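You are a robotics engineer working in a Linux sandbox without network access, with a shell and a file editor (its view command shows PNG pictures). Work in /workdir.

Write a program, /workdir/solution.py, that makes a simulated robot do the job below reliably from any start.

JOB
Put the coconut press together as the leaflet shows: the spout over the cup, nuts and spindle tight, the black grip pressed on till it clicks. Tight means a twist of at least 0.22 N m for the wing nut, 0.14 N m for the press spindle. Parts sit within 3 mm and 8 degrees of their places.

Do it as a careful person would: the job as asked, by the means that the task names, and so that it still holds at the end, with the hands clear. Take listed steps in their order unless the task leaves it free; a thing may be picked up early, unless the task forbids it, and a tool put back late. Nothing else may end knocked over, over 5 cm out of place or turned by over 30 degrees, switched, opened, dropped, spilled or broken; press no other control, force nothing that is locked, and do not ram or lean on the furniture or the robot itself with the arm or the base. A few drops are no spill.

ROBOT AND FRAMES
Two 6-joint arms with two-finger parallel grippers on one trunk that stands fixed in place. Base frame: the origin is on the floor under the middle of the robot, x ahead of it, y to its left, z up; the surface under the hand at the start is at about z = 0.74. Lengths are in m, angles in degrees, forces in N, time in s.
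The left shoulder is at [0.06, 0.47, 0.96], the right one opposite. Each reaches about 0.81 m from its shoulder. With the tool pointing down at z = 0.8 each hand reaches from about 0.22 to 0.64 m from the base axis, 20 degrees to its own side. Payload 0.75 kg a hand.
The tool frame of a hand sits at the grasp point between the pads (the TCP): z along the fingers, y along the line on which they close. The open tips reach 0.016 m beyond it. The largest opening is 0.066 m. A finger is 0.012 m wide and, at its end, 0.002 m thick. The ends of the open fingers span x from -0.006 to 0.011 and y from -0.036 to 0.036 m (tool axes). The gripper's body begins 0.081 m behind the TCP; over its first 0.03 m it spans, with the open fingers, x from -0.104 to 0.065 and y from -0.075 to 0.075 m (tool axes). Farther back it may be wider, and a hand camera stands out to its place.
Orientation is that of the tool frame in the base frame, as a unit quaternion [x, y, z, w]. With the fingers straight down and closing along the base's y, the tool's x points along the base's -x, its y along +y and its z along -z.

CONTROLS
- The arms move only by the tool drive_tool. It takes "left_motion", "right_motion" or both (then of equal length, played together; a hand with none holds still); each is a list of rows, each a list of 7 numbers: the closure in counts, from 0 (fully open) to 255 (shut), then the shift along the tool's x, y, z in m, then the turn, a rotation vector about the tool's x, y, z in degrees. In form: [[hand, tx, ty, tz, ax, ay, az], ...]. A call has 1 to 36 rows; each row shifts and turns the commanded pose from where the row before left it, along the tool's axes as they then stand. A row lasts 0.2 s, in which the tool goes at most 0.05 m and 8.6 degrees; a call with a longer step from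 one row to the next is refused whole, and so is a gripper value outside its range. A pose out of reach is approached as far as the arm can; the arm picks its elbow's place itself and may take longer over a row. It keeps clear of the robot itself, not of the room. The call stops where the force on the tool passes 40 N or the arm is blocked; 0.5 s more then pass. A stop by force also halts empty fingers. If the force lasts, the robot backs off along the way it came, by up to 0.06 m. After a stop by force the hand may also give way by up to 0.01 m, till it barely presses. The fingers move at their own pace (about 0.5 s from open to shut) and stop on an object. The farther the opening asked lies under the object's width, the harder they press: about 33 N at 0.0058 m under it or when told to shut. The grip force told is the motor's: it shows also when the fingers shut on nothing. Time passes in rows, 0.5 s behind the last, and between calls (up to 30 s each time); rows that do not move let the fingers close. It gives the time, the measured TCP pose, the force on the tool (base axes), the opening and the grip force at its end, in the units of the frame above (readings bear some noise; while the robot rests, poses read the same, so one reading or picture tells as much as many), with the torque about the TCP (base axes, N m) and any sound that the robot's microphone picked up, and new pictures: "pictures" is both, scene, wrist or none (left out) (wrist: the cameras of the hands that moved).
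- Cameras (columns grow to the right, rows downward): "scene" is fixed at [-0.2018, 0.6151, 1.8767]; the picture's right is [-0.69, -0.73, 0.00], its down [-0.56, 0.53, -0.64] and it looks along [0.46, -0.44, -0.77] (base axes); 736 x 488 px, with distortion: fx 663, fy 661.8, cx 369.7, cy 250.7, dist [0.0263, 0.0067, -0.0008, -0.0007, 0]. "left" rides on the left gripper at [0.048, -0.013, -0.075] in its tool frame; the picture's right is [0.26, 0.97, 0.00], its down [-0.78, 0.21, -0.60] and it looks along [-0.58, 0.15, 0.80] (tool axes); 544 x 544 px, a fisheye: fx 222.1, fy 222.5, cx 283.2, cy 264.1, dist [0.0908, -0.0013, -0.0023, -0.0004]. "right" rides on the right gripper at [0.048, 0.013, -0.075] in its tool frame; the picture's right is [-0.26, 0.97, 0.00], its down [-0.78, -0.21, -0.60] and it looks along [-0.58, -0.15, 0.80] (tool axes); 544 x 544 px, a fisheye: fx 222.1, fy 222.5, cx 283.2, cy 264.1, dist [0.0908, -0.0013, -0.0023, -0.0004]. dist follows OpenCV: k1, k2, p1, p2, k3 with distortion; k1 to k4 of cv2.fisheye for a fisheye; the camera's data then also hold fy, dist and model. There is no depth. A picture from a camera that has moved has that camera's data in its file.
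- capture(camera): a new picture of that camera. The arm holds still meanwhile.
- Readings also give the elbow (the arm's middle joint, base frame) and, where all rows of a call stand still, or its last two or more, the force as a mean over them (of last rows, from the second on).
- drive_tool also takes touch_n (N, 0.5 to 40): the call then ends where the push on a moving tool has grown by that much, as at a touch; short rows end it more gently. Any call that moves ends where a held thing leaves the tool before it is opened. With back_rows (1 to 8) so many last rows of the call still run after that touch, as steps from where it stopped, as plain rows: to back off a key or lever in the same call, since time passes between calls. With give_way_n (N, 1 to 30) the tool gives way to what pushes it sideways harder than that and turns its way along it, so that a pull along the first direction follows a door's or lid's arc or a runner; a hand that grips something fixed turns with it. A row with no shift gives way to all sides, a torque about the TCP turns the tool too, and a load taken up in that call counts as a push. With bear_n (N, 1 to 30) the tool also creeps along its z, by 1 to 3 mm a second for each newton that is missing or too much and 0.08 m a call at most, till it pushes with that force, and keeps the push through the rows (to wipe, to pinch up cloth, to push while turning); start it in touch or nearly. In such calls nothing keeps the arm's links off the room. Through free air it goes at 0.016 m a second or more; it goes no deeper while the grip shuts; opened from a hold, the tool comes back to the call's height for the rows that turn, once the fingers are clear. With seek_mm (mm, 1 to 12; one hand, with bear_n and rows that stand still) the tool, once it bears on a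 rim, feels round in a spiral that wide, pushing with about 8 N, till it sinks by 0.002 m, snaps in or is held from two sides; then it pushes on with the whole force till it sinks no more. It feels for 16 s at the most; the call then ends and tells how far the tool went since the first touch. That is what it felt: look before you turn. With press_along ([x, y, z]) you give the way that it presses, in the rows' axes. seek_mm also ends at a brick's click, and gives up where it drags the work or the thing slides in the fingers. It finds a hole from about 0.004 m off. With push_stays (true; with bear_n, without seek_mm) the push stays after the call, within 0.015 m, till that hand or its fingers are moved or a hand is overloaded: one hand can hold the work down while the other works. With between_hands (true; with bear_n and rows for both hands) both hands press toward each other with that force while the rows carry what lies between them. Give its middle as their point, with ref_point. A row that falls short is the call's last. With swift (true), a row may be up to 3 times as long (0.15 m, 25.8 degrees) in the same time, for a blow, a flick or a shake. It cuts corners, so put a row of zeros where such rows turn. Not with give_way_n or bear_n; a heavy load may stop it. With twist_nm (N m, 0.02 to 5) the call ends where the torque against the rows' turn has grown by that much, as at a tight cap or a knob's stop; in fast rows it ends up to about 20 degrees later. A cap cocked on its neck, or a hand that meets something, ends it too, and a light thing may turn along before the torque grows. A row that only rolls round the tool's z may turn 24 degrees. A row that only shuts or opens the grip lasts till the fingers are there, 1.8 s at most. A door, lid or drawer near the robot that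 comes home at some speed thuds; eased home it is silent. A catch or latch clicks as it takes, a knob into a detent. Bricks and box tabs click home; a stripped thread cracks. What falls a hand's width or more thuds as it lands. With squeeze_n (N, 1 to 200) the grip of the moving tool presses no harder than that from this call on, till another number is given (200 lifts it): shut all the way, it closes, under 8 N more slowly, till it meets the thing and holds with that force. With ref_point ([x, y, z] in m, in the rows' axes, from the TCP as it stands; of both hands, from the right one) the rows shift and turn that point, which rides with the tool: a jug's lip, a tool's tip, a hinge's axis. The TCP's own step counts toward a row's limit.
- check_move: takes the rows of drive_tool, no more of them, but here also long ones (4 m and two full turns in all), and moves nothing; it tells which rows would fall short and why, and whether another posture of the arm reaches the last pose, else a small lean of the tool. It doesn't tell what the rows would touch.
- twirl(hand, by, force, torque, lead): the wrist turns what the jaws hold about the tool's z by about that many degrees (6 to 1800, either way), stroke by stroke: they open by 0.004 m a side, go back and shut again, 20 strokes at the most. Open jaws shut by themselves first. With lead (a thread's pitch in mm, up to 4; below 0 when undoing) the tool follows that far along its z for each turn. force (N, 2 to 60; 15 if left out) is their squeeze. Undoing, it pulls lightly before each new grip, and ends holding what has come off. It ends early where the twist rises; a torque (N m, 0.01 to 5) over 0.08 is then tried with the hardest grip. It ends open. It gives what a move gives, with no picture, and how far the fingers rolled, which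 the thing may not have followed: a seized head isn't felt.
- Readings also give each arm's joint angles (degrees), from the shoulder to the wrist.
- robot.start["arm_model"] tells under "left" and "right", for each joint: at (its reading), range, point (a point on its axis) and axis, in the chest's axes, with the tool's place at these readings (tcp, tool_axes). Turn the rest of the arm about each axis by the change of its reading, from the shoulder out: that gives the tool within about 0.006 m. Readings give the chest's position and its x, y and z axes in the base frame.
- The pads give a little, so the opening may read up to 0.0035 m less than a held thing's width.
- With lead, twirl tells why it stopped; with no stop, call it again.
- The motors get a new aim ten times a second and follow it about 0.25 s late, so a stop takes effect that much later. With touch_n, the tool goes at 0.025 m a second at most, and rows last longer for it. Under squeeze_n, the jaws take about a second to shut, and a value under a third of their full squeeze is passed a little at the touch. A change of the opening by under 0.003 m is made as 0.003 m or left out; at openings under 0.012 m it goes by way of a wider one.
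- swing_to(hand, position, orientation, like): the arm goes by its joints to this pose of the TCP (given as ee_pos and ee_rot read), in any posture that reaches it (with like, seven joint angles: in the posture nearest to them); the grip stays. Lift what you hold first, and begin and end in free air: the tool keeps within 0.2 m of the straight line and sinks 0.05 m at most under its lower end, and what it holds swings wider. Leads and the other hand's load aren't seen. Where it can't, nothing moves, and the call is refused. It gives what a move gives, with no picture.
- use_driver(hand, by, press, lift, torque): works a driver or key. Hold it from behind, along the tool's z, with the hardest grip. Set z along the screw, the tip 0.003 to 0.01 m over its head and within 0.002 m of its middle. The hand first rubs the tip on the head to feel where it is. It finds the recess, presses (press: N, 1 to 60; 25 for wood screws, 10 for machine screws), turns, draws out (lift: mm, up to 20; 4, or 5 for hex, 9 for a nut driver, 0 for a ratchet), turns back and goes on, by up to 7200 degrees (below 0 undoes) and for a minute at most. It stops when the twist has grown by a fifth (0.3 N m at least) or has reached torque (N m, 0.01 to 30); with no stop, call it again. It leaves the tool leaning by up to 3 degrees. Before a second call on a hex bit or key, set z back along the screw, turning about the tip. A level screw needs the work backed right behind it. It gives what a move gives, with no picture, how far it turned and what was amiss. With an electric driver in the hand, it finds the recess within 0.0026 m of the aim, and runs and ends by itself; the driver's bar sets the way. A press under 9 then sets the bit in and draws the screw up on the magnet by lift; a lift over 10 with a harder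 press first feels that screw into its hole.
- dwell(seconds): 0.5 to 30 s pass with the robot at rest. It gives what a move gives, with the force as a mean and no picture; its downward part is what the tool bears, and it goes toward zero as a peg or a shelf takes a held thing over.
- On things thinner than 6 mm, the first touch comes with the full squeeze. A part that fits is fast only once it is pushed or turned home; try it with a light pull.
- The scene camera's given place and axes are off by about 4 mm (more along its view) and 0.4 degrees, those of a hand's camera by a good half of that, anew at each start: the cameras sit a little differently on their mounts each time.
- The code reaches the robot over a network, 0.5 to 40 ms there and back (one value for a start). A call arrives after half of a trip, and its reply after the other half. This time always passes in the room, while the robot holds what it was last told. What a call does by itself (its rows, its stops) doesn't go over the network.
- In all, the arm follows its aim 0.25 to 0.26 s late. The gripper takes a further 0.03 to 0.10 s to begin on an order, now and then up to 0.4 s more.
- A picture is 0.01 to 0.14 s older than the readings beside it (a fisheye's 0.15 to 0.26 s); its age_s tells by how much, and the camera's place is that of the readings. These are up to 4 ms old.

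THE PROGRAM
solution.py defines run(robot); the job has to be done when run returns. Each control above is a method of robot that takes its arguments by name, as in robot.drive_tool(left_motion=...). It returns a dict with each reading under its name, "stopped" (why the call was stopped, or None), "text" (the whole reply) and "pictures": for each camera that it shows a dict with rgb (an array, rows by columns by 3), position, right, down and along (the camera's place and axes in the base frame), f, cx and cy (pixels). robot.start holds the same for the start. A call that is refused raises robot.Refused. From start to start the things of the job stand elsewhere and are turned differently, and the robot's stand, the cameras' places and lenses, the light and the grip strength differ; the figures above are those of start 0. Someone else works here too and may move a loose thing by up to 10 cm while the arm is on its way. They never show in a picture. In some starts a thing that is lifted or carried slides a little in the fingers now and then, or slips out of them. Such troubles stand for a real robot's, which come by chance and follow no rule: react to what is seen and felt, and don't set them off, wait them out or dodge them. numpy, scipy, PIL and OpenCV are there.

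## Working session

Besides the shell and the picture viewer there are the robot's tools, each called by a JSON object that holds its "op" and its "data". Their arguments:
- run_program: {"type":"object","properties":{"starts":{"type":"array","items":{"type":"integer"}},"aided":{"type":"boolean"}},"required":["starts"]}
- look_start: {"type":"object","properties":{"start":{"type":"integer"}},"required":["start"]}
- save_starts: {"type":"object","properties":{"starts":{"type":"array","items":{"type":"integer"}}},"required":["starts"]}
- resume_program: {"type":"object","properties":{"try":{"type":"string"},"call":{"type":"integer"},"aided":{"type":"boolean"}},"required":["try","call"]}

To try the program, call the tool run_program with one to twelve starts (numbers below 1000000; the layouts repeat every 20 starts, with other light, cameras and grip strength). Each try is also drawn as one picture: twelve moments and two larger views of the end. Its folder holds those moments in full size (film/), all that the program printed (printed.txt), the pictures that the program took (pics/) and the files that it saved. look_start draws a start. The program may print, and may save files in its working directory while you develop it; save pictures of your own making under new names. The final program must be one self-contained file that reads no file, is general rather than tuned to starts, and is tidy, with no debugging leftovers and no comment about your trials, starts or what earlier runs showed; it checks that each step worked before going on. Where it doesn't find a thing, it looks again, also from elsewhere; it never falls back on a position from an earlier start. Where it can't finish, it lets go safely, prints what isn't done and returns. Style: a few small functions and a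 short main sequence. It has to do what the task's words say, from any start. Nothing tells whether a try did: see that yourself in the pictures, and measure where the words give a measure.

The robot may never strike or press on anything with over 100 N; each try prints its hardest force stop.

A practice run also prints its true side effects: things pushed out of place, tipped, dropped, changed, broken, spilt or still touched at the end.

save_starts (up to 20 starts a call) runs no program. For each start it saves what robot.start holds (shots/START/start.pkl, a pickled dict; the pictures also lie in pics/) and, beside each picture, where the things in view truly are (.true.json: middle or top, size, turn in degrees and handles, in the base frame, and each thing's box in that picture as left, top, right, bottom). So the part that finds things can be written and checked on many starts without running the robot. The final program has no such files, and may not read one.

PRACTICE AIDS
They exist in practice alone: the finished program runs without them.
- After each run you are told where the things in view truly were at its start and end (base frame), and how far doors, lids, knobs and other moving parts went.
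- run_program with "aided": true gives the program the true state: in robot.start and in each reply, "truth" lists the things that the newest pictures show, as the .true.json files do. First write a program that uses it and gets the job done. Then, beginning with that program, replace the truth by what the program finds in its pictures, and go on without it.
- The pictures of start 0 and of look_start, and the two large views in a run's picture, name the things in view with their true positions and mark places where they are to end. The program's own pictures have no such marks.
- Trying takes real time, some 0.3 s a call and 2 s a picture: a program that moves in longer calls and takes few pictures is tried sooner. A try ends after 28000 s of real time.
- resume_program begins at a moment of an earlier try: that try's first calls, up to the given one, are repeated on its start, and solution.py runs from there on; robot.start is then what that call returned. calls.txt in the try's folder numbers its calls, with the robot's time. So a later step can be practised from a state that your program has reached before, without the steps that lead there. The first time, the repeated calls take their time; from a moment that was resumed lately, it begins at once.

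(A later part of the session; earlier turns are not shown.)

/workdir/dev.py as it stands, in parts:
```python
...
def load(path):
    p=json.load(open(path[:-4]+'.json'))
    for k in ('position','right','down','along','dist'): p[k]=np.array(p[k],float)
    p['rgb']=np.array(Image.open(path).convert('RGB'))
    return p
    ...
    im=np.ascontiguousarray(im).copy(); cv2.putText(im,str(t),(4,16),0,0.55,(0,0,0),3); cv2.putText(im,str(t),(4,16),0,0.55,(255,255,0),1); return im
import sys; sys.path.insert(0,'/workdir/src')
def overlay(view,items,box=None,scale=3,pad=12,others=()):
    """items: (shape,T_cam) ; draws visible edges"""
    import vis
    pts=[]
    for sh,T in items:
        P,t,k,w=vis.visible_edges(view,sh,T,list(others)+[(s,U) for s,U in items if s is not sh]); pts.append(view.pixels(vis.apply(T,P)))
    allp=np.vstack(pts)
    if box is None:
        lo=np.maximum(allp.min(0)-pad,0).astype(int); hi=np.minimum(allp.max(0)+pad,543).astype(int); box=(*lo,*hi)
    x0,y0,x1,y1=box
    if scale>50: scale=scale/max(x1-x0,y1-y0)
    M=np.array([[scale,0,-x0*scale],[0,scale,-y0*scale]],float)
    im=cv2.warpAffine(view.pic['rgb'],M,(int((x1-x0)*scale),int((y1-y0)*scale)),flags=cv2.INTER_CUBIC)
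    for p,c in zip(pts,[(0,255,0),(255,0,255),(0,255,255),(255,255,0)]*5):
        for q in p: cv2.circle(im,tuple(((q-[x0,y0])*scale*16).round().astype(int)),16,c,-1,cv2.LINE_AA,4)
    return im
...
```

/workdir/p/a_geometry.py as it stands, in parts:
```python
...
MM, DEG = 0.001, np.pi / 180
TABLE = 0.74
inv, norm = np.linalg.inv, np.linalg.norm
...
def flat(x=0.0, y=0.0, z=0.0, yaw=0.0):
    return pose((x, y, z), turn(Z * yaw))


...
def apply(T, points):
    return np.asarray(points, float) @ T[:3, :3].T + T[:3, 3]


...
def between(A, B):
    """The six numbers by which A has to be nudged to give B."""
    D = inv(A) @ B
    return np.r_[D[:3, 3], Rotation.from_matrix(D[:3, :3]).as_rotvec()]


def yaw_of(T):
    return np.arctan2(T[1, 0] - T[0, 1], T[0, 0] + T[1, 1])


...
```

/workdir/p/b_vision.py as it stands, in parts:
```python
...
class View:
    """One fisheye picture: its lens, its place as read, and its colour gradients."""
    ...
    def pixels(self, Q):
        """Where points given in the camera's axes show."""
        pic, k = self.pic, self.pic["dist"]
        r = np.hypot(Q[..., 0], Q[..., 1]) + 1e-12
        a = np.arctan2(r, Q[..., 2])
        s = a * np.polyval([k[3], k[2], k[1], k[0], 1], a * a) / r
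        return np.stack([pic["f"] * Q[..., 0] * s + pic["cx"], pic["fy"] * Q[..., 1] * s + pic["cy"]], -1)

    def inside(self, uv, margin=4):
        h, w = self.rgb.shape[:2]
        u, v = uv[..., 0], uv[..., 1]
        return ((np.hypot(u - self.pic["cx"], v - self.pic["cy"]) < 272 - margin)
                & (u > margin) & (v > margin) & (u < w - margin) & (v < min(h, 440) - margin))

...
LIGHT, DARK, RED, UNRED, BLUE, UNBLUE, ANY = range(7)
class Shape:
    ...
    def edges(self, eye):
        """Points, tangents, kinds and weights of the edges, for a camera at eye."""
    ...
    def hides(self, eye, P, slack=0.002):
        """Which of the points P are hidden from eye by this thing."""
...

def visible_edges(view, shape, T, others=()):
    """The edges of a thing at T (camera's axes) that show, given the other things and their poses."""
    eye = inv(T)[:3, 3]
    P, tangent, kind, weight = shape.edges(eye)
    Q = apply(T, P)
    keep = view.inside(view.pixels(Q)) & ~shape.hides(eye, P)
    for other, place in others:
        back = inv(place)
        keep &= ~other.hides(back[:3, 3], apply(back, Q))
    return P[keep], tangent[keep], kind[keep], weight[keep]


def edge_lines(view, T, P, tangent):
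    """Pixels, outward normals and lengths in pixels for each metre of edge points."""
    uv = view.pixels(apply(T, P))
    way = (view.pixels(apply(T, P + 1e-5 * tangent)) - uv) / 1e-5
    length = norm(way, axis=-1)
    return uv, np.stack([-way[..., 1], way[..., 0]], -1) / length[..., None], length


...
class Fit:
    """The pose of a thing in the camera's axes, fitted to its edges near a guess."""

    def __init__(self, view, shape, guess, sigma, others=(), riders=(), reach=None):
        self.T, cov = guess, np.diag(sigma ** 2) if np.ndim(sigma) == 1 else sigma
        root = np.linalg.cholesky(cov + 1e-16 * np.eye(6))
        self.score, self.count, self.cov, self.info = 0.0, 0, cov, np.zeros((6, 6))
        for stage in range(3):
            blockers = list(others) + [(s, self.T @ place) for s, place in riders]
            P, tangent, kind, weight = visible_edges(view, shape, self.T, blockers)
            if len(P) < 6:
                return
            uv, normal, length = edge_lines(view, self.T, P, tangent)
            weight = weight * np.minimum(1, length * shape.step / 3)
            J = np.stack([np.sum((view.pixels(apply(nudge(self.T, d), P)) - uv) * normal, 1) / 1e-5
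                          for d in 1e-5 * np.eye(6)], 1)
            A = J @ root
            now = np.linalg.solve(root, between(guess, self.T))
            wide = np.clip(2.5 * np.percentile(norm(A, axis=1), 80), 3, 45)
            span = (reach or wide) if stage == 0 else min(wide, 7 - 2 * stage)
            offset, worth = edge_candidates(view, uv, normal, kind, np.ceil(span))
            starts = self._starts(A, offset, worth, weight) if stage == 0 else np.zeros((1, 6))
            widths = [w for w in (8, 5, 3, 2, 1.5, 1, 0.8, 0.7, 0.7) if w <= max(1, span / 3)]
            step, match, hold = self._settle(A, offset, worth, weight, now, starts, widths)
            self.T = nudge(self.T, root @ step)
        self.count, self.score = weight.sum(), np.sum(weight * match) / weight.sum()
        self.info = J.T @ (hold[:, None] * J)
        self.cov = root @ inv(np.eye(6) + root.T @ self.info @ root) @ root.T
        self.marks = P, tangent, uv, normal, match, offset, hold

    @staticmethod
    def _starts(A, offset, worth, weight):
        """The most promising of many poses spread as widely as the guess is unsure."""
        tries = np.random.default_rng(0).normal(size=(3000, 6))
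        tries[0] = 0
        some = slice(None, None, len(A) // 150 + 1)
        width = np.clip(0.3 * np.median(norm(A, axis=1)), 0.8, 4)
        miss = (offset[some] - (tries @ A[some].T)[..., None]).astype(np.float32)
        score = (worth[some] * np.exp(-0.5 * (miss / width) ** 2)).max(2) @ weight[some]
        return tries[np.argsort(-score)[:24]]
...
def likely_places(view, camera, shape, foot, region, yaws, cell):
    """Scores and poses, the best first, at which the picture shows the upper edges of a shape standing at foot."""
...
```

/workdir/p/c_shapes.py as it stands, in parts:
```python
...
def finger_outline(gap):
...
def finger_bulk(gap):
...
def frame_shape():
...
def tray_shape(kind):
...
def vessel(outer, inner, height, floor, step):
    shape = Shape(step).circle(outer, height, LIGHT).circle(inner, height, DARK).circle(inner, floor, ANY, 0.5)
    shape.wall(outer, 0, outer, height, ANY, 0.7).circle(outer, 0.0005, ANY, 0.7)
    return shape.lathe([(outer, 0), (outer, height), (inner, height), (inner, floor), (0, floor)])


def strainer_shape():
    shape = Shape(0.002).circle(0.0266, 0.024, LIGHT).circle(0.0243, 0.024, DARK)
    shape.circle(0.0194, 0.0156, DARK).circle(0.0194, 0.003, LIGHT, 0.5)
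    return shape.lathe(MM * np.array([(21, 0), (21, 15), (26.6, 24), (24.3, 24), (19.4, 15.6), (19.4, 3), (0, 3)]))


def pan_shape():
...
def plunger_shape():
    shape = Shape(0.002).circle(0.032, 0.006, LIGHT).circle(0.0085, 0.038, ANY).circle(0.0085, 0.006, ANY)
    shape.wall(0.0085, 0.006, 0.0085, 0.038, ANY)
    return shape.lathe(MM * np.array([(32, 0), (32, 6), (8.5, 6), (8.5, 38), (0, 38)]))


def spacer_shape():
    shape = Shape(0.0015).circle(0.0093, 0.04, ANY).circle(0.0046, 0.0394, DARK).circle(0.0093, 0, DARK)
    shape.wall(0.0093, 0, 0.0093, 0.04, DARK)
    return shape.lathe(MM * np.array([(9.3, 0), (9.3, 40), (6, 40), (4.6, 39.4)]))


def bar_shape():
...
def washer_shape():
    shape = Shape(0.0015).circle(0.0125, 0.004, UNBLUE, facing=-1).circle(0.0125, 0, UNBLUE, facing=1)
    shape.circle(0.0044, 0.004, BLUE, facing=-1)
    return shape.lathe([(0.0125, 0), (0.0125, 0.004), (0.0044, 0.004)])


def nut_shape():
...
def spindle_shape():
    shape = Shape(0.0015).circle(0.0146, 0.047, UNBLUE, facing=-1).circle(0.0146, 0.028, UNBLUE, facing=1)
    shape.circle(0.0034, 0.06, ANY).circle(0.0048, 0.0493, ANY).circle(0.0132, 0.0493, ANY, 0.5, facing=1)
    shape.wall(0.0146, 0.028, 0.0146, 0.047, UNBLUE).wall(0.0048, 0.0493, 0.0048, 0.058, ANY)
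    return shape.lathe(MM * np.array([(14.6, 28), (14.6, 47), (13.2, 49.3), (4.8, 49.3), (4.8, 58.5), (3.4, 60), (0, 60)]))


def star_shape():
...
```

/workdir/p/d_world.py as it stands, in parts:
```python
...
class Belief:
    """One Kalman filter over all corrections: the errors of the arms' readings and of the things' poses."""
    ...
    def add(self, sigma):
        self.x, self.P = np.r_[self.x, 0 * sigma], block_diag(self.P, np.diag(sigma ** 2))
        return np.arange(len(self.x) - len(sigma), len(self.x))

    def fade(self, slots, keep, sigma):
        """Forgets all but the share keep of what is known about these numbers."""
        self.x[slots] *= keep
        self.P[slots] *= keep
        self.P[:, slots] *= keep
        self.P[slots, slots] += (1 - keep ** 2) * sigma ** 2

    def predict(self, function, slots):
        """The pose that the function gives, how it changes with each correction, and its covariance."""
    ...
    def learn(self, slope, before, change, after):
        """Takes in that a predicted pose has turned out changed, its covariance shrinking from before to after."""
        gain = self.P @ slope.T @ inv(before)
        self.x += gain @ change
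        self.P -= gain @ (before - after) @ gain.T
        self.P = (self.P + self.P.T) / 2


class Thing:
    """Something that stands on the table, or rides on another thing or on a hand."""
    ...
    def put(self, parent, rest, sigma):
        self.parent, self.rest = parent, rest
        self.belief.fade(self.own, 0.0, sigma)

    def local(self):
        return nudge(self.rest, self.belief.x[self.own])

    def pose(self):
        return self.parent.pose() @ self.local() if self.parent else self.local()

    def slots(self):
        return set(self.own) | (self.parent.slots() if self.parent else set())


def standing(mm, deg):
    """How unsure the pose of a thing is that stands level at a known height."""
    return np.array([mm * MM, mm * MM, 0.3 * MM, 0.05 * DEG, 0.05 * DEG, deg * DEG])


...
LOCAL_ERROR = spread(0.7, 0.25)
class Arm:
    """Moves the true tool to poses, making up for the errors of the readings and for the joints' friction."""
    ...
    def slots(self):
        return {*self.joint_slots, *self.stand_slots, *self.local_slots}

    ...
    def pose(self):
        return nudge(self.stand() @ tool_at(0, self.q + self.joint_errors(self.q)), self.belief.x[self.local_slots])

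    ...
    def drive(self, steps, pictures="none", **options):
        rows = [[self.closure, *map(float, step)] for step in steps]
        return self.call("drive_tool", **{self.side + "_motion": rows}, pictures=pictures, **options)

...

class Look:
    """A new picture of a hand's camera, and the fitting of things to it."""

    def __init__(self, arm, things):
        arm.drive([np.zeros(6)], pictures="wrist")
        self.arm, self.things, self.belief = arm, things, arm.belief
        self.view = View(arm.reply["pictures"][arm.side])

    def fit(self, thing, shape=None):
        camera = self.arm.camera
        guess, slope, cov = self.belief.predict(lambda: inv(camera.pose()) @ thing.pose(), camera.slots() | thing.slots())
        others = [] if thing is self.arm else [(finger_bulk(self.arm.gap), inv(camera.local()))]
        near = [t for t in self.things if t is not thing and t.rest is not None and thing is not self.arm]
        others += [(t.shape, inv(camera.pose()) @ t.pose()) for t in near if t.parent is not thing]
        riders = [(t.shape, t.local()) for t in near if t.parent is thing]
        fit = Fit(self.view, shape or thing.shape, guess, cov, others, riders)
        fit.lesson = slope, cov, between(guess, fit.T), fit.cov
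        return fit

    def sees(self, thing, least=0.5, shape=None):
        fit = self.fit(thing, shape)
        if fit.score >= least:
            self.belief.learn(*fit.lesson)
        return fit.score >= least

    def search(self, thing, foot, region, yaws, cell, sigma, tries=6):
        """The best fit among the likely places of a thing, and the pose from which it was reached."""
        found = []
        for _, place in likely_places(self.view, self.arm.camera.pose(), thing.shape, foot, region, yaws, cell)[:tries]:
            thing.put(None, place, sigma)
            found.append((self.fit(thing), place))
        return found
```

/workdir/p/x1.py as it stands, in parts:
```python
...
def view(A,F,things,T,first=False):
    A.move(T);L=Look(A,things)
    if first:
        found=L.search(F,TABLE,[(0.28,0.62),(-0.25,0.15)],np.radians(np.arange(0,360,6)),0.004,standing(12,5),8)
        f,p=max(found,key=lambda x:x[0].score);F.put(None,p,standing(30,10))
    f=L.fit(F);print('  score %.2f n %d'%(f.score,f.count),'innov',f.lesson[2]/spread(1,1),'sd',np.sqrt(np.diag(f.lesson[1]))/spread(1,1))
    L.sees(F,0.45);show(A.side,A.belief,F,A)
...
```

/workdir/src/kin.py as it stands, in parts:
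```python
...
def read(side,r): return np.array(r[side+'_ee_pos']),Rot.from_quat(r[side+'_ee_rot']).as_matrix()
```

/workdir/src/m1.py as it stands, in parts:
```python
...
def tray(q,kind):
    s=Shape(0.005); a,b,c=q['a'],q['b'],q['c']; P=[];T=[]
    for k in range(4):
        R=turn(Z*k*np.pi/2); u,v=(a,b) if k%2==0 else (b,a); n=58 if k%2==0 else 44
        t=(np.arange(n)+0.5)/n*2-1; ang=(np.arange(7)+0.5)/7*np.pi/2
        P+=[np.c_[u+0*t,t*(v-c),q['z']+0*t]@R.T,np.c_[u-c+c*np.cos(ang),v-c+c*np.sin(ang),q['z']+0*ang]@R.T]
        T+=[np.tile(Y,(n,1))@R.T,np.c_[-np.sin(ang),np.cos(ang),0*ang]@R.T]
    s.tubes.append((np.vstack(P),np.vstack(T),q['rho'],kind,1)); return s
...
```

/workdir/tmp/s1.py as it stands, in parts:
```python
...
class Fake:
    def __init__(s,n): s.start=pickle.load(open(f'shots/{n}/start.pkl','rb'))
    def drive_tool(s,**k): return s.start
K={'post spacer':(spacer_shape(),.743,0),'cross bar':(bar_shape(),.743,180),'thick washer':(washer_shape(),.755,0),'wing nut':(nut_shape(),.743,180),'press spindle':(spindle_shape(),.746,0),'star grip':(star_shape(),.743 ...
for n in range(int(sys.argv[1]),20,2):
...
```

View /workdir/tmp/a.png

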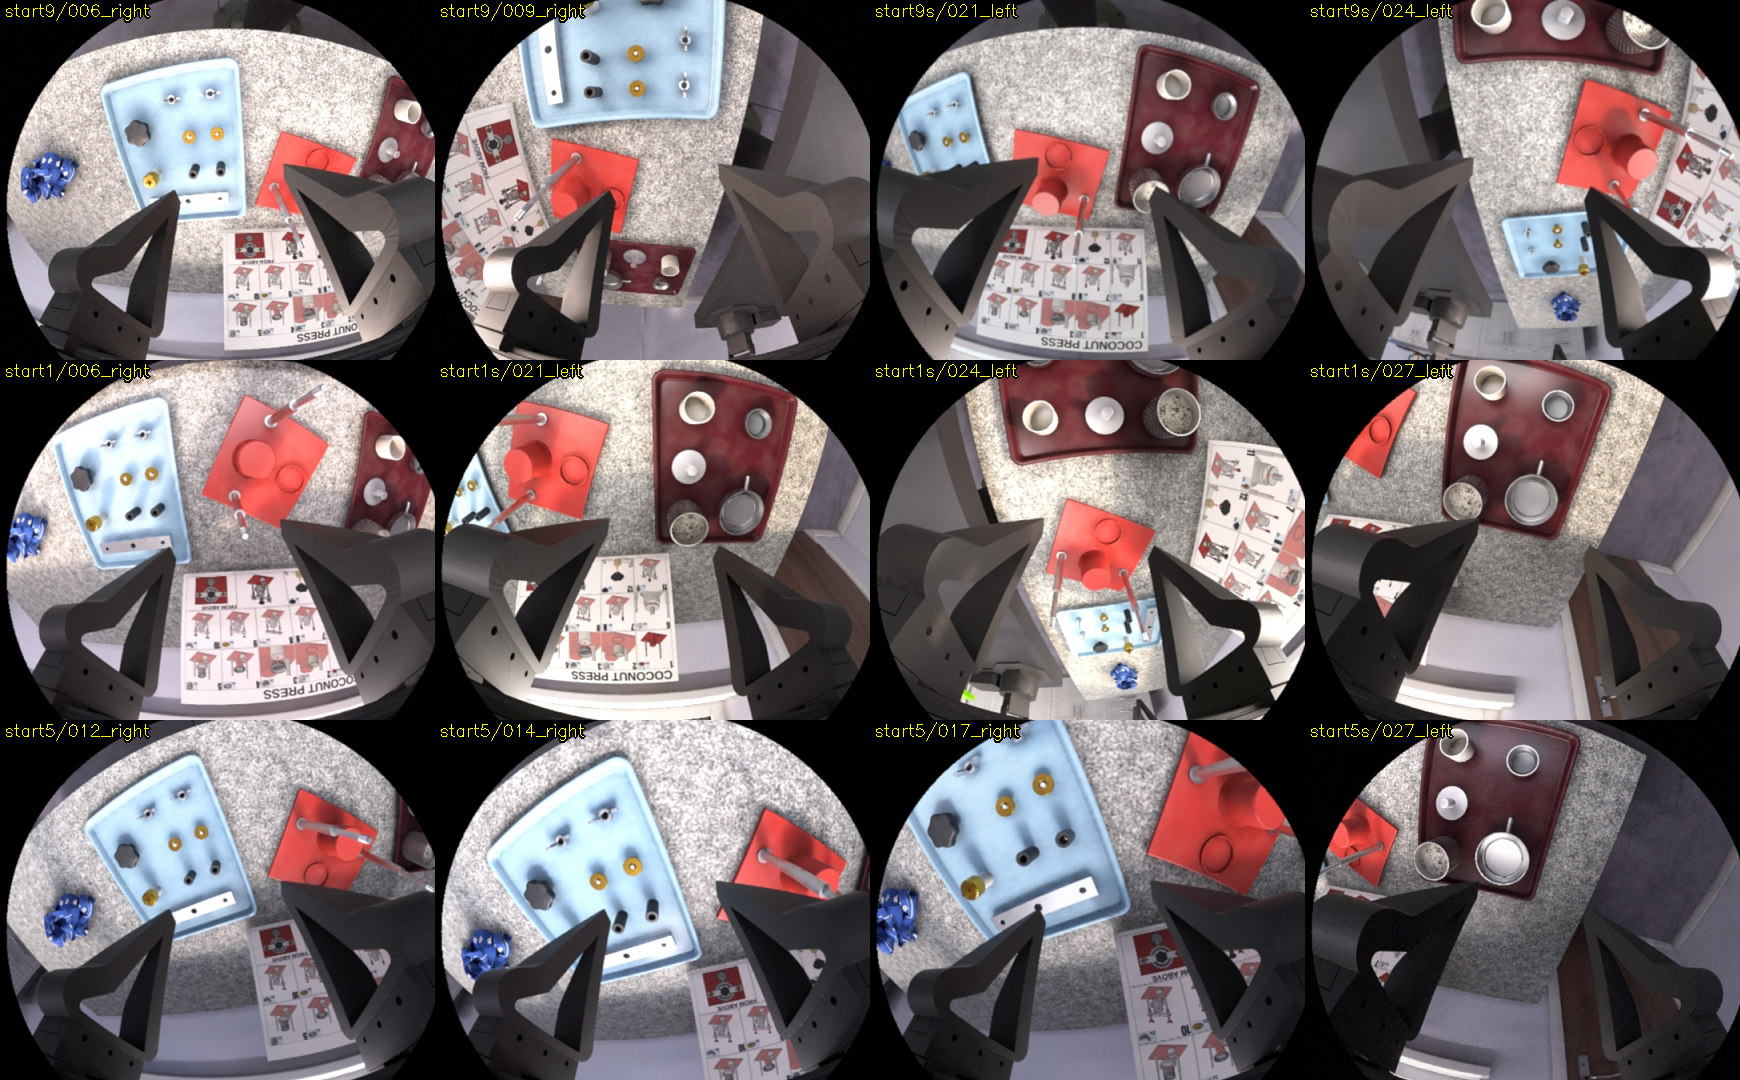

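```bash
cd /workdir && python3 - <<'E'
s=open('p/b_vision.py').read()
a=s.index('    def __init__(self, view, shape, guess, sigma');b=s.index('            uv, normal, length = edge_lines(view, self.T')
s=s[:a]+'''    def __init__(self, view, shape, guess, cov, others=(), riders=(), start=None):
        root = np.linalg.cholesky(cov)
        self.T, self.cov, self.score, self.shown = guess if start is None else start, cov, 0.0, 0.0
        for stage in range(0 if start is None else 1, 3):
            blockers = list(others) + [(s, self.T @ place) for s, place in riders]
            P, tangent, kind, weight, shown = visible_edges(view, shape, self.T, blockers)
            if len(P) < 8:
                return
'''+s[b:]
s=s.replace("span = (reach or wide) if stage == 0","span = wide if stage == 0")
a=s.index('        self.count, self.score = ');b=s.index('    @staticmethod\n    def _starts')
s=s[:a]+'''        self.score, self.shown = np.sum(weight * match) / weight.sum(), shown
        self.cov = root @ inv(np.eye(6) + A.T @ (hold[:, None] * A)) @ root.T

    def merit(self):
        """The score, lowered where only a part of the thing shows."""
        return self.score - 0.5 * (1 - self.shown) ** 2

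'''+s[b:]
a=s.index('def visible_edges');b=s.index('def edge_lines')
s=s[:a]+'''def visible_edges(view, shape, T, others=()):
    """The edges of a thing at T (camera's axes) that show beside the other things, and what share of it they are."""
    eye = inv(T)[:3, 3]
    P, tangent, kind, weight = shape.edges(eye)
    Q, facing = apply(T, P), ~shape.hides(eye, P)
    keep = facing & view.inside(view.pixels(Q))
    for other, place in others:
        back = inv(place)
        keep &= ~other.hides(back[:3, 3], apply(back, Q))
    return P[keep], tangent[keep], kind[keep], weight[keep], keep.sum() / max(1, facing.sum())


'''+s[b:]
open('p/b_vision.py','w').write(s)
s=open('p/d_world.py').read()
i=s.index('class Look:')
s=s[:i]+'''class Look:
    """A new picture of a hand's camera, and the fitting of things to it."""

    def __init__(self, arm, things):
        arm.drive([np.zeros(6)], pictures="wrist")
        self.arm, self.camera, self.things, self.belief = arm, arm.camera, things, arm.belief
        self.view = View(arm.reply["pictures"][arm.side])

    def expect(self, thing):
        return self.belief.predict(lambda: inv(self.camera.pose()) @ thing.pose(), self.camera.slots() | thing.slots())

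    def in_the_way(self, thing):
        """The fingers and the other things as the camera has them, and what rides on the thing itself."""
        eye = inv(self.camera.pose())
        known = [other for other in self.things if other is not thing and other.rest is not None]
        others = [(other.shape, eye @ other.pose()) for other in known if other.parent is not thing]
        return ([(finger_bulk(self.arm.gap), inv(self.camera.local()))] + others,
                [(other.shape, other.local()) for other in known if other.parent is thing])

    def find_fingers(self):
        guess, slope, cov = self.expect(self.arm)
        fit = Fit(self.view, finger_outline(self.arm.gap), guess, cov)
        if fit.score > 0.4:
            self.belief.learn(slope, cov, between(guess, fit.T), fit.cov)

    def sees(self, thing, least=0.45, start=None):
        """Whether the thing shows where it is thought to be; if so, the belief learns from it."""
        guess, slope, cov = self.expect(thing)
        self.fit = Fit(self.view, thing.shape, guess, cov, *self.in_the_way(thing), start)
        if self.fit.score >= least:
            self.belief.learn(slope, cov, between(guess, self.fit.T), self.fit.cov)
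        return self.fit.score >= least

    def search(self, thing, foot, region, yaws, cell, tries=5):
        """Fits of the thing at its likeliest places in a region, the best first."""
        fits, eye, hiding = [], inv(self.camera.pose()), self.in_the_way(thing)
        for _, place in likely_places(self.view, inv(eye), thing.shape, foot, region, yaws, cell)[:tries]:
            cov = self.belief.predict(lambda: inv(self.camera.pose()) @ place, self.camera.slots())[2]
            cov[[0, 1, 5]] = cov[:, [0, 1, 5]] = 0
            fits.append(Fit(self.view, thing.shape, eye @ place, cov + np.diag(standing(1500 * cell, 4) ** 2), *hiding))
            fits[-1].place = flat(*(inv(eye) @ fits[-1].T)[:2, 3], foot, yaw_of(inv(eye) @ fits[-1].T))
        return sorted(fits, key=Fit.merit, reverse=True)

    def adopt(self, thing, fit):
        """Takes in a fit that may lie far from where the thing was thought to be."""
        guess, slope, cov = self.expect(thing)
        fit = Fit(self.view, thing.shape, guess, cov, *self.in_the_way(thing), fit.T)
        self.belief.learn(slope, cov, between(guess, fit.T), cov)
        return self.sees(thing, start=fit.T)


'''
open('p/d_world.py','w').write(s)
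s=open('dev.py').read()
s=s.replace("sys.path.insert(0,'/workdir/src')","sys.path.insert(0,'/workdir/p')").replace("    import vis\n","    import b_vision as vis\n").replace("P,t,k,w=vis.visible_edges","P,t,k,w,_=vis.visible_edges")
s+='''
def replay(run):
    """start reply, log with pictures loaded lazily"""
    import glob
    L=pickle.load(open(f'/workdir/runs/{run}/log.pkl','rb'))
    fs=sorted(glob.glob(f'/workdir/runs/{run}/pics/*.png'))[3:]
    for e in L:
        for c in e['reply'].get('pictures',{}): e['file']=fs.pop(0); assert e['file'].endswith(c+'.png'); e['side']=c
    return L
def with_rgb(e):
    r=dict(e['reply']);r['pictures']={e['side']:dict(r['pictures'][e['side']],rgb=np.array(Image.open(e['file']).convert('RGB')))};return r
def truth(n):
    t=[]
    for c in ('scene','left','right'):
        for x in json.load(open(f'/workdir/shots/{n}/pics/000_{c}.true.json'))['things']:
            if not any(y['centre']==x['centre'] for y in t): t.append(x)
    return t
'''
open('dev.py','w').write(s)
E
cat > tmp/s2.py <<'E'
from dev import *
from d_world import *
import time
np.set_printoptions(suppress=True,precision=2,linewidth=220)
class Fake:
    def __init__(s,n): s.start=pickle.load(open(f'shots/{n}/start.pkl','rb'))
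    def drive_tool(s,**k): return s.next
K=dict(right={'post spacer':(spacer_shape(),.743,0),'cross bar':(bar_shape(),.743,180),'thick washer':(washer_shape(),.755,0),'wing nut':(nut_shape(),.743,180),'press spindle':(spindle_shape(),.746,0),'star grip':(star_shape(),.743,60)},
 left={'milk cup':(vessel(.0246,.0223,.042,.003,.002),.743,0),'milk strainer':(strainer_shape(),.743,0),'drip pan':(pan_shape(),.743,360),'press basket':(vessel(.036,.0336,.07,.048,.003),.743,0),'plunger':(plunger_shape(),.743,0)})
for n in map(int,sys.argv[1:]):
    R=Fake(n);tr=truth(n);B=Belief();AA={s:Arm(R,s,B) for s in('left','right')};F=Thing(B,'frame',frame_shape());done=set();print('START',n)
    for i,e in enumerate([e for e in replay(f'006_start{n}') if 'file' in e]):
        A=AA[e['side']];R.next=with_rgb(e);B.fade(A.local_slots,0.5,LOCAL_ERROR);L=Look(A,[F])
        if i%5==0: L.find_fingers()
        if A not in done:
            fits=L.search(F,TABLE,[(0.28,0.62),(-0.25,0.15)],np.radians(np.arange(0,360,6)),0.004,8)
            print(' ',A.side,' '.join('%.2f/%.2f@%d'%(f.score,f.shown,yaw_of(f.place)/DEG) for f in fits))
            if fits[0].merit()>0.5:
                if F.rest is None: F.put(None,fits[0].place,standing(50,20))
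                L.adopt(F,fits[0]);done.add(A)
            else: continue
        else: L.sees(F)
        print('  ',A.side,'%.2f/%.2f'%(L.fit.score,L.fit.shown),F.pose()[:2,3]*1e3,round(yaw_of(F.pose())/DEG,1))
        if i%5 in (2,):
            s=1 if A.side=='left' else -1
            c=likely_places(L.view,A.camera.pose(),tray_shape(ANY),TABLE,[(0.33,0.55),sorted((s*0.12,s*0.5))],np.radians(np.arange(-120,-60,2)),0.004)
            print('    tray',[(round(a,2),(p[:2,3]*1e3).round(),round(yaw_of(p)/DEG)) for a,p in c[:2]],[(x['centre'][:2],x['yaw']) for x in tr if 'tray' in x['name'] and x['centre'][1]*s>0]);tray=c[0][1][:2,3]
        if i%5 in (2,3,4):
          for name,(sh,foot,per) in K[A.side].items():
            T=Thing(B,name,sh)
            yaws=np.radians(np.arange(0,per,3 if name in('cross bar',) else 10)) if per else [0.]
            fits=L.search(T,foot,[(tray[0]-.16,tray[0]+.16),(tray[1]-.13,tray[1]+.13)],yaws,0.0015,5)
            true=[x['centre'][:2] for x in tr if x['name']==name]
            print('     ',name[-8:].ljust(8),len(true),' '.join('%s%.2f/%.1f'%('*' if any(norm(f.place[:2,3]-c)<0.02 for c in true) else ' ',f.merit(),f.shown) for f in fits),round(yaw_of(fits[0].place)/DEG) if per else '')
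E
(python3 - 1 2 3 < tmp/s2.py > tmp/o0 2>&1 & python3 - 5 8 9 < tmp/s2.py > tmp/o1 2>&1; wait; head -48 tmp/o0; tail -48 tmp/o1; grep -h -A0 "tray\|@" tmp/o0 tmp/o1)
```

```text
START 1
  right 0.71/0.99@156 0.44/1.00@-23 0.35/0.94@-23 0.22/0.94@156 0.20/0.98@-23 0.20/0.97@-114 0.17/0.96@42 0.16/1.00@-129
   right 0.71/0.99 [376.54 -78.29] 156.2
   right 0.70/0.84 [378.91 -76.25] 154.5
   right 0.70/0.56 [378.21 -78.54] 152.8
    tray [(np.float64(0.75), array([ 410., -376.]), -90), (np.float64(0.5), array([ 366., -376.]), -90)] [([0.41, -0.38], -90.0)]
      t spacer 2 *0.69/1.0 *0.69/1.0  0.33/1.0  0.29/1.0  0.22/1.0 
      ross bar 1 *0.74/1.0  0.48/1.0  0.46/1.0 *0.46/1.0  0.35/0.9 90
      k washer 2 *0.85/1.0 *0.82/1.0  0.36/1.0  0.12/1.0  0.11/1.0 
      wing nut 2 *0.71/1.0 *0.66/1.0 *0.49/1.0  0.24/0.8  0.19/1.0 91
       spindle 1 *0.42/1.0  0.24/1.0  0.22/1.0  0.22/1.0  0.18/1.0 
      tar grip 1 *0.91/1.0  0.24/1.0 *0.22/1.0  0.19/1.0  0.15/1.0 30
   right 0.73/0.27 [377.25 -78.85] 152.7
      t spacer 2 *0.75/1.0 *0.74/1.0  0.32/1.0  0.25/1.0  0.19/1.0 
      ross bar 1 *0.83/0.9  0.61/0.8  0.60/0.8  0.59/0.6  0.50/0.6 90
      k washer 2 *0.85/1.0 *0.83/1.0  0.26/1.0  0.25/1.0  0.22/1.0 
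      wing nut 2 *0.76/1.0 *0.69/1.0 *0.46/1.0  0.29/1.0  0.28/0.7 90
       spindle 1 *0.46/1.0  0.17/1.0  0.17/1.0  0.14/1.0  0.13/1.0 
      tar grip 1 *0.91/1.0  0.19/1.0  0.16/1.0  0.15/1.0  -0.50/0.0 30
   right 0.90/0.06 [378.08 -78.68] 153.0
      t spacer 2 *0.70/1.0 *0.65/1.0  0.27/1.0  0.24/1.0  0.17/1.0 
      ross bar 1 *0.80/1.0  0.49/1.0 *0.47/1.0  0.44/1.0  0.30/1.0 90
      k washer 2 *0.56/0.8  0.35/1.0  0.24/1.0  0.07/1.0  0.07/1.0 
      wing nut 2  0.28/1.0  0.24/1.0  0.22/1.0  0.21/1.0  0.21/1.0 8
       spindle 1 *0.64/1.0  0.19/1.0  0.19/1.0  0.17/0.8  0.16/1.0 
      tar grip 1  0.18/1.0  0.15/1.0  0.14/1.0  0.13/1.0  0.13/1.0 40
  left 0.63/0.78@154 0.33/0.86@-24 0.27/0.89@-115 0.20/0.89@-114 0.19/0.79@-3 0.19/0.64@-114 0.19/0.59@156 0.11/0.81@49
   left 0.63/0.78 [386.59 -85.28] 151.8
   left 0.57/1.00 [386.33 -84.52] 151.8
   left 0.62/0.23 [386.2 -82.6] 151.7
    tray [(np.float64(0.73), array([426., 248.]), -92), (np.float64(0.53), array([430., 352.]), -90)] []
      milk cup 1  0.76/1.0 *0.67/1.0  0.32/1.0  0.25/1.0  0.17/1.0 
      strainer 1 *0.69/1.0  0.42/1.0  0.20/0.8  0.19/1.0  0.11/1.0 
      drip pan 1  0.53/1.0  0.51/1.0  0.50/1.0  0.48/1.0  0.47/1.0 -91
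      s basket 1 *0.63/0.9  0.34/1.0  0.28/1.0  0.27/1.0  0.16/1.0 
      plunger  1 *0.79/1.0  0.33/0.9  0.29/0.9  0.28/1.0  0.24/1.0 
   left 0.56/0.16 [386.14 -82.29] 151.7
      milk cup 1  0.85/1.0 *0.74/1.0  0.19/1.0  0.15/0.9  0.15/1.0 
      strainer 1 *0.79/1.0  0.52/1.0  0.19/1.0  0.17/1.0  0.11/1.0 
      drip pan 1 *0.59/1.0 *0.57/1.0 *0.53/1.0 *0.52/1.0  0.18/0.7 -93
      s basket 1  0.34/1.0  0.27/1.0  0.25/1.0  0.15/1.0  0.11/1.0 
      plunger  1 *0.79/1.0  0.23/1.0  0.20/1.0  0.12/1.0  0.12/1.0 
   left 0.00/0.00 [386.14 -82.29] 151.7
      milk cup 1  0.28/1.0  0.24/1.0  0.23/1.0  0.22/1.0  0.14/1.0 
      strainer 1  0.24/1.0  0.23/1.0  0.21/1.0  0.13/1.0  0.10/1.0 
      drip pan 1  0.74/1.0  0.67/1.0  0.66/1.0  0.66/1.0  0.63/1.0 -93
      s basket 1 *0.71/1.0  0.34/1.0  0.34/1.0 *0.26/1.0 *0.24/1.0 
      plunger  1 *0.77/1.0  0.33/1.0  0.31/1.0  0.28/1.0  0.16/1.0 
START 9
  right 0.60/0.56@-103 0.63/0.34@77 0.48/0.47@-13 0.47/0.46@-13 0.31/0.61@58 0.32/0.53@-115 0.20/1.00@-62 0.13/0.85@142
   right 0.60/0.56 [525.92  24.96] -103.4
   right 0.55/0.64 [528.29  23.35] -104.1
   right 0.56/0.87 [526.16  25.44] -102.9
    tray [(np.float64(0.75), array([ 466., -260.]), -84), (np.float64(0.49), array([ 394., -268.]), -84)] [([0.467, -0.261], -85.0)]
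      t spacer 2 *0.79/1.0 *0.75/1.0  0.33/1.0 *0.30/1.0 *0.29/1.0 
      ross bar 1 *0.73/0.8  0.49/0.8  0.43/0.7  0.43/0.9  0.27/1.0 95
      k washer 2 *0.80/1.0 *0.75/1.0  0.33/1.0  0.11/1.0  0.09/1.0 
      wing nut 2 *0.82/1.0 *0.78/1.0 *0.48/1.0  0.29/1.0  0.01/0.3 96
       spindle 1 *0.49/1.0  0.23/1.0  0.23/1.0  0.19/1.0  0.16/1.0 
      tar grip 1 *0.83/1.0  0.26/1.0  0.22/1.0 *0.21/1.0  -0.50/0.0 36
   right 0.48/0.22 [526.66  25.39] -103.0
      t spacer 2 *0.78/0.7  0.30/1.0  0.28/1.0  0.18/1.0  0.14/0.6 
      ross bar 1 *0.56/0.6  0.29/1.0  0.28/1.0  0.27/1.0  0.27/1.0 95
      k washer 2 *0.74/1.0 *0.71/1.0  0.32/1.0  0.24/1.0  0.21/1.0 
      wing nut 2 *0.81/1.0 *0.59/1.0 *0.49/1.0 *0.44/1.0 *0.43/1.0 95
       spindle 1 *0.66/1.0 *0.25/1.0  0.23/1.0  0.21/1.0  0.15/1.0 
      tar grip 1 *0.85/1.0  0.22/0.9  0.21/1.0  0.16/1.0  -0.07/0.2 35
   right 0.64/0.25 [526.19  22.01] -103.6
      t spacer 2 *0.85/1.0 *0.81/1.0 *0.25/1.0  0.23/1.0  0.19/1.0 
      ross bar 1 *0.79/0.9  0.46/0.9 *0.43/0.9  0.41/0.9  0.39/0.9 95
      k washer 2 *0.84/1.0 *0.74/1.0  0.23/1.0  0.22/1.0  0.11/1.0 
      wing nut 2  0.30/1.0  0.26/1.0  0.05/0.3  0.03/0.3  -0.13/0.2 175
       spindle 1 *0.73/1.0  0.23/1.0  0.19/1.0  0.17/1.0  0.10/1.0 
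      tar grip 1 *0.94/1.0  0.25/1.0  0.21/1.0 *0.20/1.0  -0.50/0.0 34
  left 0.64/0.69@-104 0.37/0.70@74 0.32/0.79@165 0.31/0.83@-15 0.18/1.00@-14 0.18/0.80@-46 0.13/0.96@-36 0.10/0.95@29
   left 0.64/0.69 [524.54  23.43] -103.4
   left 0.65/0.82 [524.87  22.74] -103.4
   left 0.65/0.68 [524.47  22.1 ] -103.3
    tray [(np.float64(0.86), array([434., 300.]), -94), (np.float64(0.66), array([406., 304.]), -94)] []
      milk cup 1 *0.67/1.0  0.55/1.0  0.27/0.9  0.25/1.0 *0.23/1.0 
      strainer 1 *0.53/1.0  0.38/1.0  0.25/1.0  0.18/1.0  0.17/1.0 
      drip pan 1 *0.51/1.0 *0.46/1.0 *0.45/1.0 *0.45/1.0 *0.43/1.0 -93
      s basket 1 *0.53/0.9  0.32/1.0  0.28/1.0  0.26/1.0  0.25/1.0 
      plunger  1 *0.77/1.0  0.29/1.0  0.29/1.0  0.24/1.0  0.23/1.0 
   left 0.59/0.37 [524.56  21.47] -103.3
      milk cup 1 *0.72/1.0  0.65/1.0  0.25/0.8  0.24/1.0  0.16/1.0 
      strainer 1 *0.63/1.0  0.46/1.0  0.22/0.9  0.14/1.0  0.10/1.0 
      drip pan 1 *0.53/1.0 *0.50/0.9 *0.48/1.0 *0.48/1.0 *0.43/1.0 -95
      s basket 1 *0.45/0.6  0.27/1.0  0.27/1.0  0.26/1.0  0.14/1.0 
      plunger  1 *0.82/1.0  0.34/0.8  0.27/1.0  0.22/1.0  0.21/1.0 
   left 0.67/0.43 [524.15  21.94] -103.3
      milk cup 1  0.39/0.4  0.25/1.0  0.22/1.0  0.22/1.0  0.13/1.0 
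      strainer 1  0.20/1.0  0.16/0.8  0.15/1.0  0.13/1.0  0.09/1.0 
      drip pan 1 *0.62/1.0 *0.53/1.0 *0.53/1.0 *0.52/1.0 *0.51/1.0 -95
      s basket 1 *0.68/0.9  0.27/1.0  0.27/1.0  0.26/1.0 *0.23/0.9 
      plunger  1 *0.74/1.0  0.37/1.0  0.28/1.0  0.27/1.0  0.26/1.0 
  right 0.71/0.99@156 0.44/1.00@-23 0.35/0.94@-23 0.22/0.94@156 0.20/0.98@-23 0.20/0.97@-114 0.17/0.96@42 0.16/1.00@-129
--
    tray [(np.float64(0.75), array([ 410., -376.]), -90), (np.float64(0.5), array([ 366., -376.]), -90)] [([0.41, -0.38], -90.0)]
--
  left 0.63/0.78@154 0.33/0.86@-24 0.27/0.89@-115 0.20/0.89@-114 0.19/0.79@-3 0.19/0.64@-114 0.19/0.59@156 0.11/0.81@49
--
    tray [(np.float64(0.73), array([426., 248.]), -92), (np.float64(0.53), array([430., 352.]), -90)] []
--
  right 0.68/0.84@-21 0.57/0.68@158 0.39/0.80@158 0.28/1.00@-42 0.25/0.66@67 0.19/0.98@158 0.24/0.55@-22 0.15/0.72@-89
--
    tray [(np.float64(0.8), array([ 450., -360.]), -90), (np.float64(0.59), array([ 402., -360.]), -88)] [([0.455, -0.358], -89.0)]
--
  left 0.72/0.56@-28 0.35/0.57@-118 0.37/0.51@150 0.35/0.49@125 0.27/0.60@61 0.20/0.62@-27 0.15/0.74@110 0.18/0.45@138
--
    tray [(np.float64(0.82), array([462., 264.]), -90), (np.float64(0.5), array([414., 264.]), -90)] []
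--
  right 0.70/0.57@-173 0.36/0.74@96 0.19/0.90@-83 0.27/0.52@37 0.31/0.42@-173 0.09/0.94@99 0.09/0.74@-7 0.13/0.54@-107
--
    tray [(np.float64(0.74), array([ 462., -272.]), -90), (np.float64(0.45), array([ 422., -272.]), -90)] [([0.467, -0.264], -89.0)]
--
  left 0.62/0.83@-171 0.28/0.68@-80 0.20/0.83@9 0.17/0.86@-53 0.14/0.93@99 0.12/0.99@49 0.10/0.95@-35 0.10/0.92@-109
--
    tray [(np.float64(0.83), array([454., 312.]), -96), (np.float64(0.55), array([406., 312.]), -96)] []
--
  right 0.77/0.88@61 0.48/0.90@-118 0.34/0.97@-118 0.24/0.89@-99 0.23/0.93@-119 0.17/1.00@-16 0.18/0.55@85 0.12/0.72@-80
--
    tray [(np.float64(0.73), array([ 458., -456.]), -84), (np.float64(0.51), array([ 394., -464.]), -84)] []
--
  left 0.78/0.26@61 0.22/0.99@-179 0.20/1.00@90 0.20/1.00@0 0.20/0.99@90 0.49/0.21@-119 0.14/0.91@-179 0.13/1.00@11
--
    tray [(np.float64(0.63), array([418., 188.]), -92), (np.float64(0.46), array([406., 304.]), -90)] [([0.425, 0.186], -90.0)]
--
  right 0.64/0.95@-18 0.52/0.79@161 0.34/0.95@161 0.20/0.97@161 0.23/0.73@-173 0.19/0.97@-19 0.18/0.98@161 0.11/0.71@56
--
    tray [(np.float64(0.79), array([ 470., -392.]), -92), (np.float64(0.51), array([ 426., -388.]), -92)] [([0.468, -0.387], -91.0)]
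--
  left 0.74/0.46@-16 0.44/0.47@163 0.21/1.00@-171 0.20/0.90@68 0.19/1.00@-48 0.19/1.00@102 0.18/0.78@-14 0.10/0.95@21
--
    tray [(np.float64(0.71), array([462., 188.]), -82), (np.float64(0.43), array([406., 180.]), -84)] []
--
  right 0.60/0.56@-103 0.63/0.34@77 0.48/0.47@-13 0.47/0.46@-13 0.31/0.61@58 0.32/0.53@-115 0.20/1.00@-62 0.13/0.85@142
--
    tray [(np.float64(0.75), array([ 466., -260.]), -84), (np.float64(0.49), array([ 394., -268.]), -84)] [([0.467, -0.261], -85.0)]
--
  left 0.64/0.69@-104 0.37/0.70@74 0.32/0.79@165 0.31/0.83@-15 0.18/1.00@-14 0.18/0.80@-46 0.13/0.96@-36 0.10/0.95@29
--
    tray [(np.float64(0.86), array([434., 300.]), -94), (np.float64(0.66), array([406., 304.]), -94)] []
```

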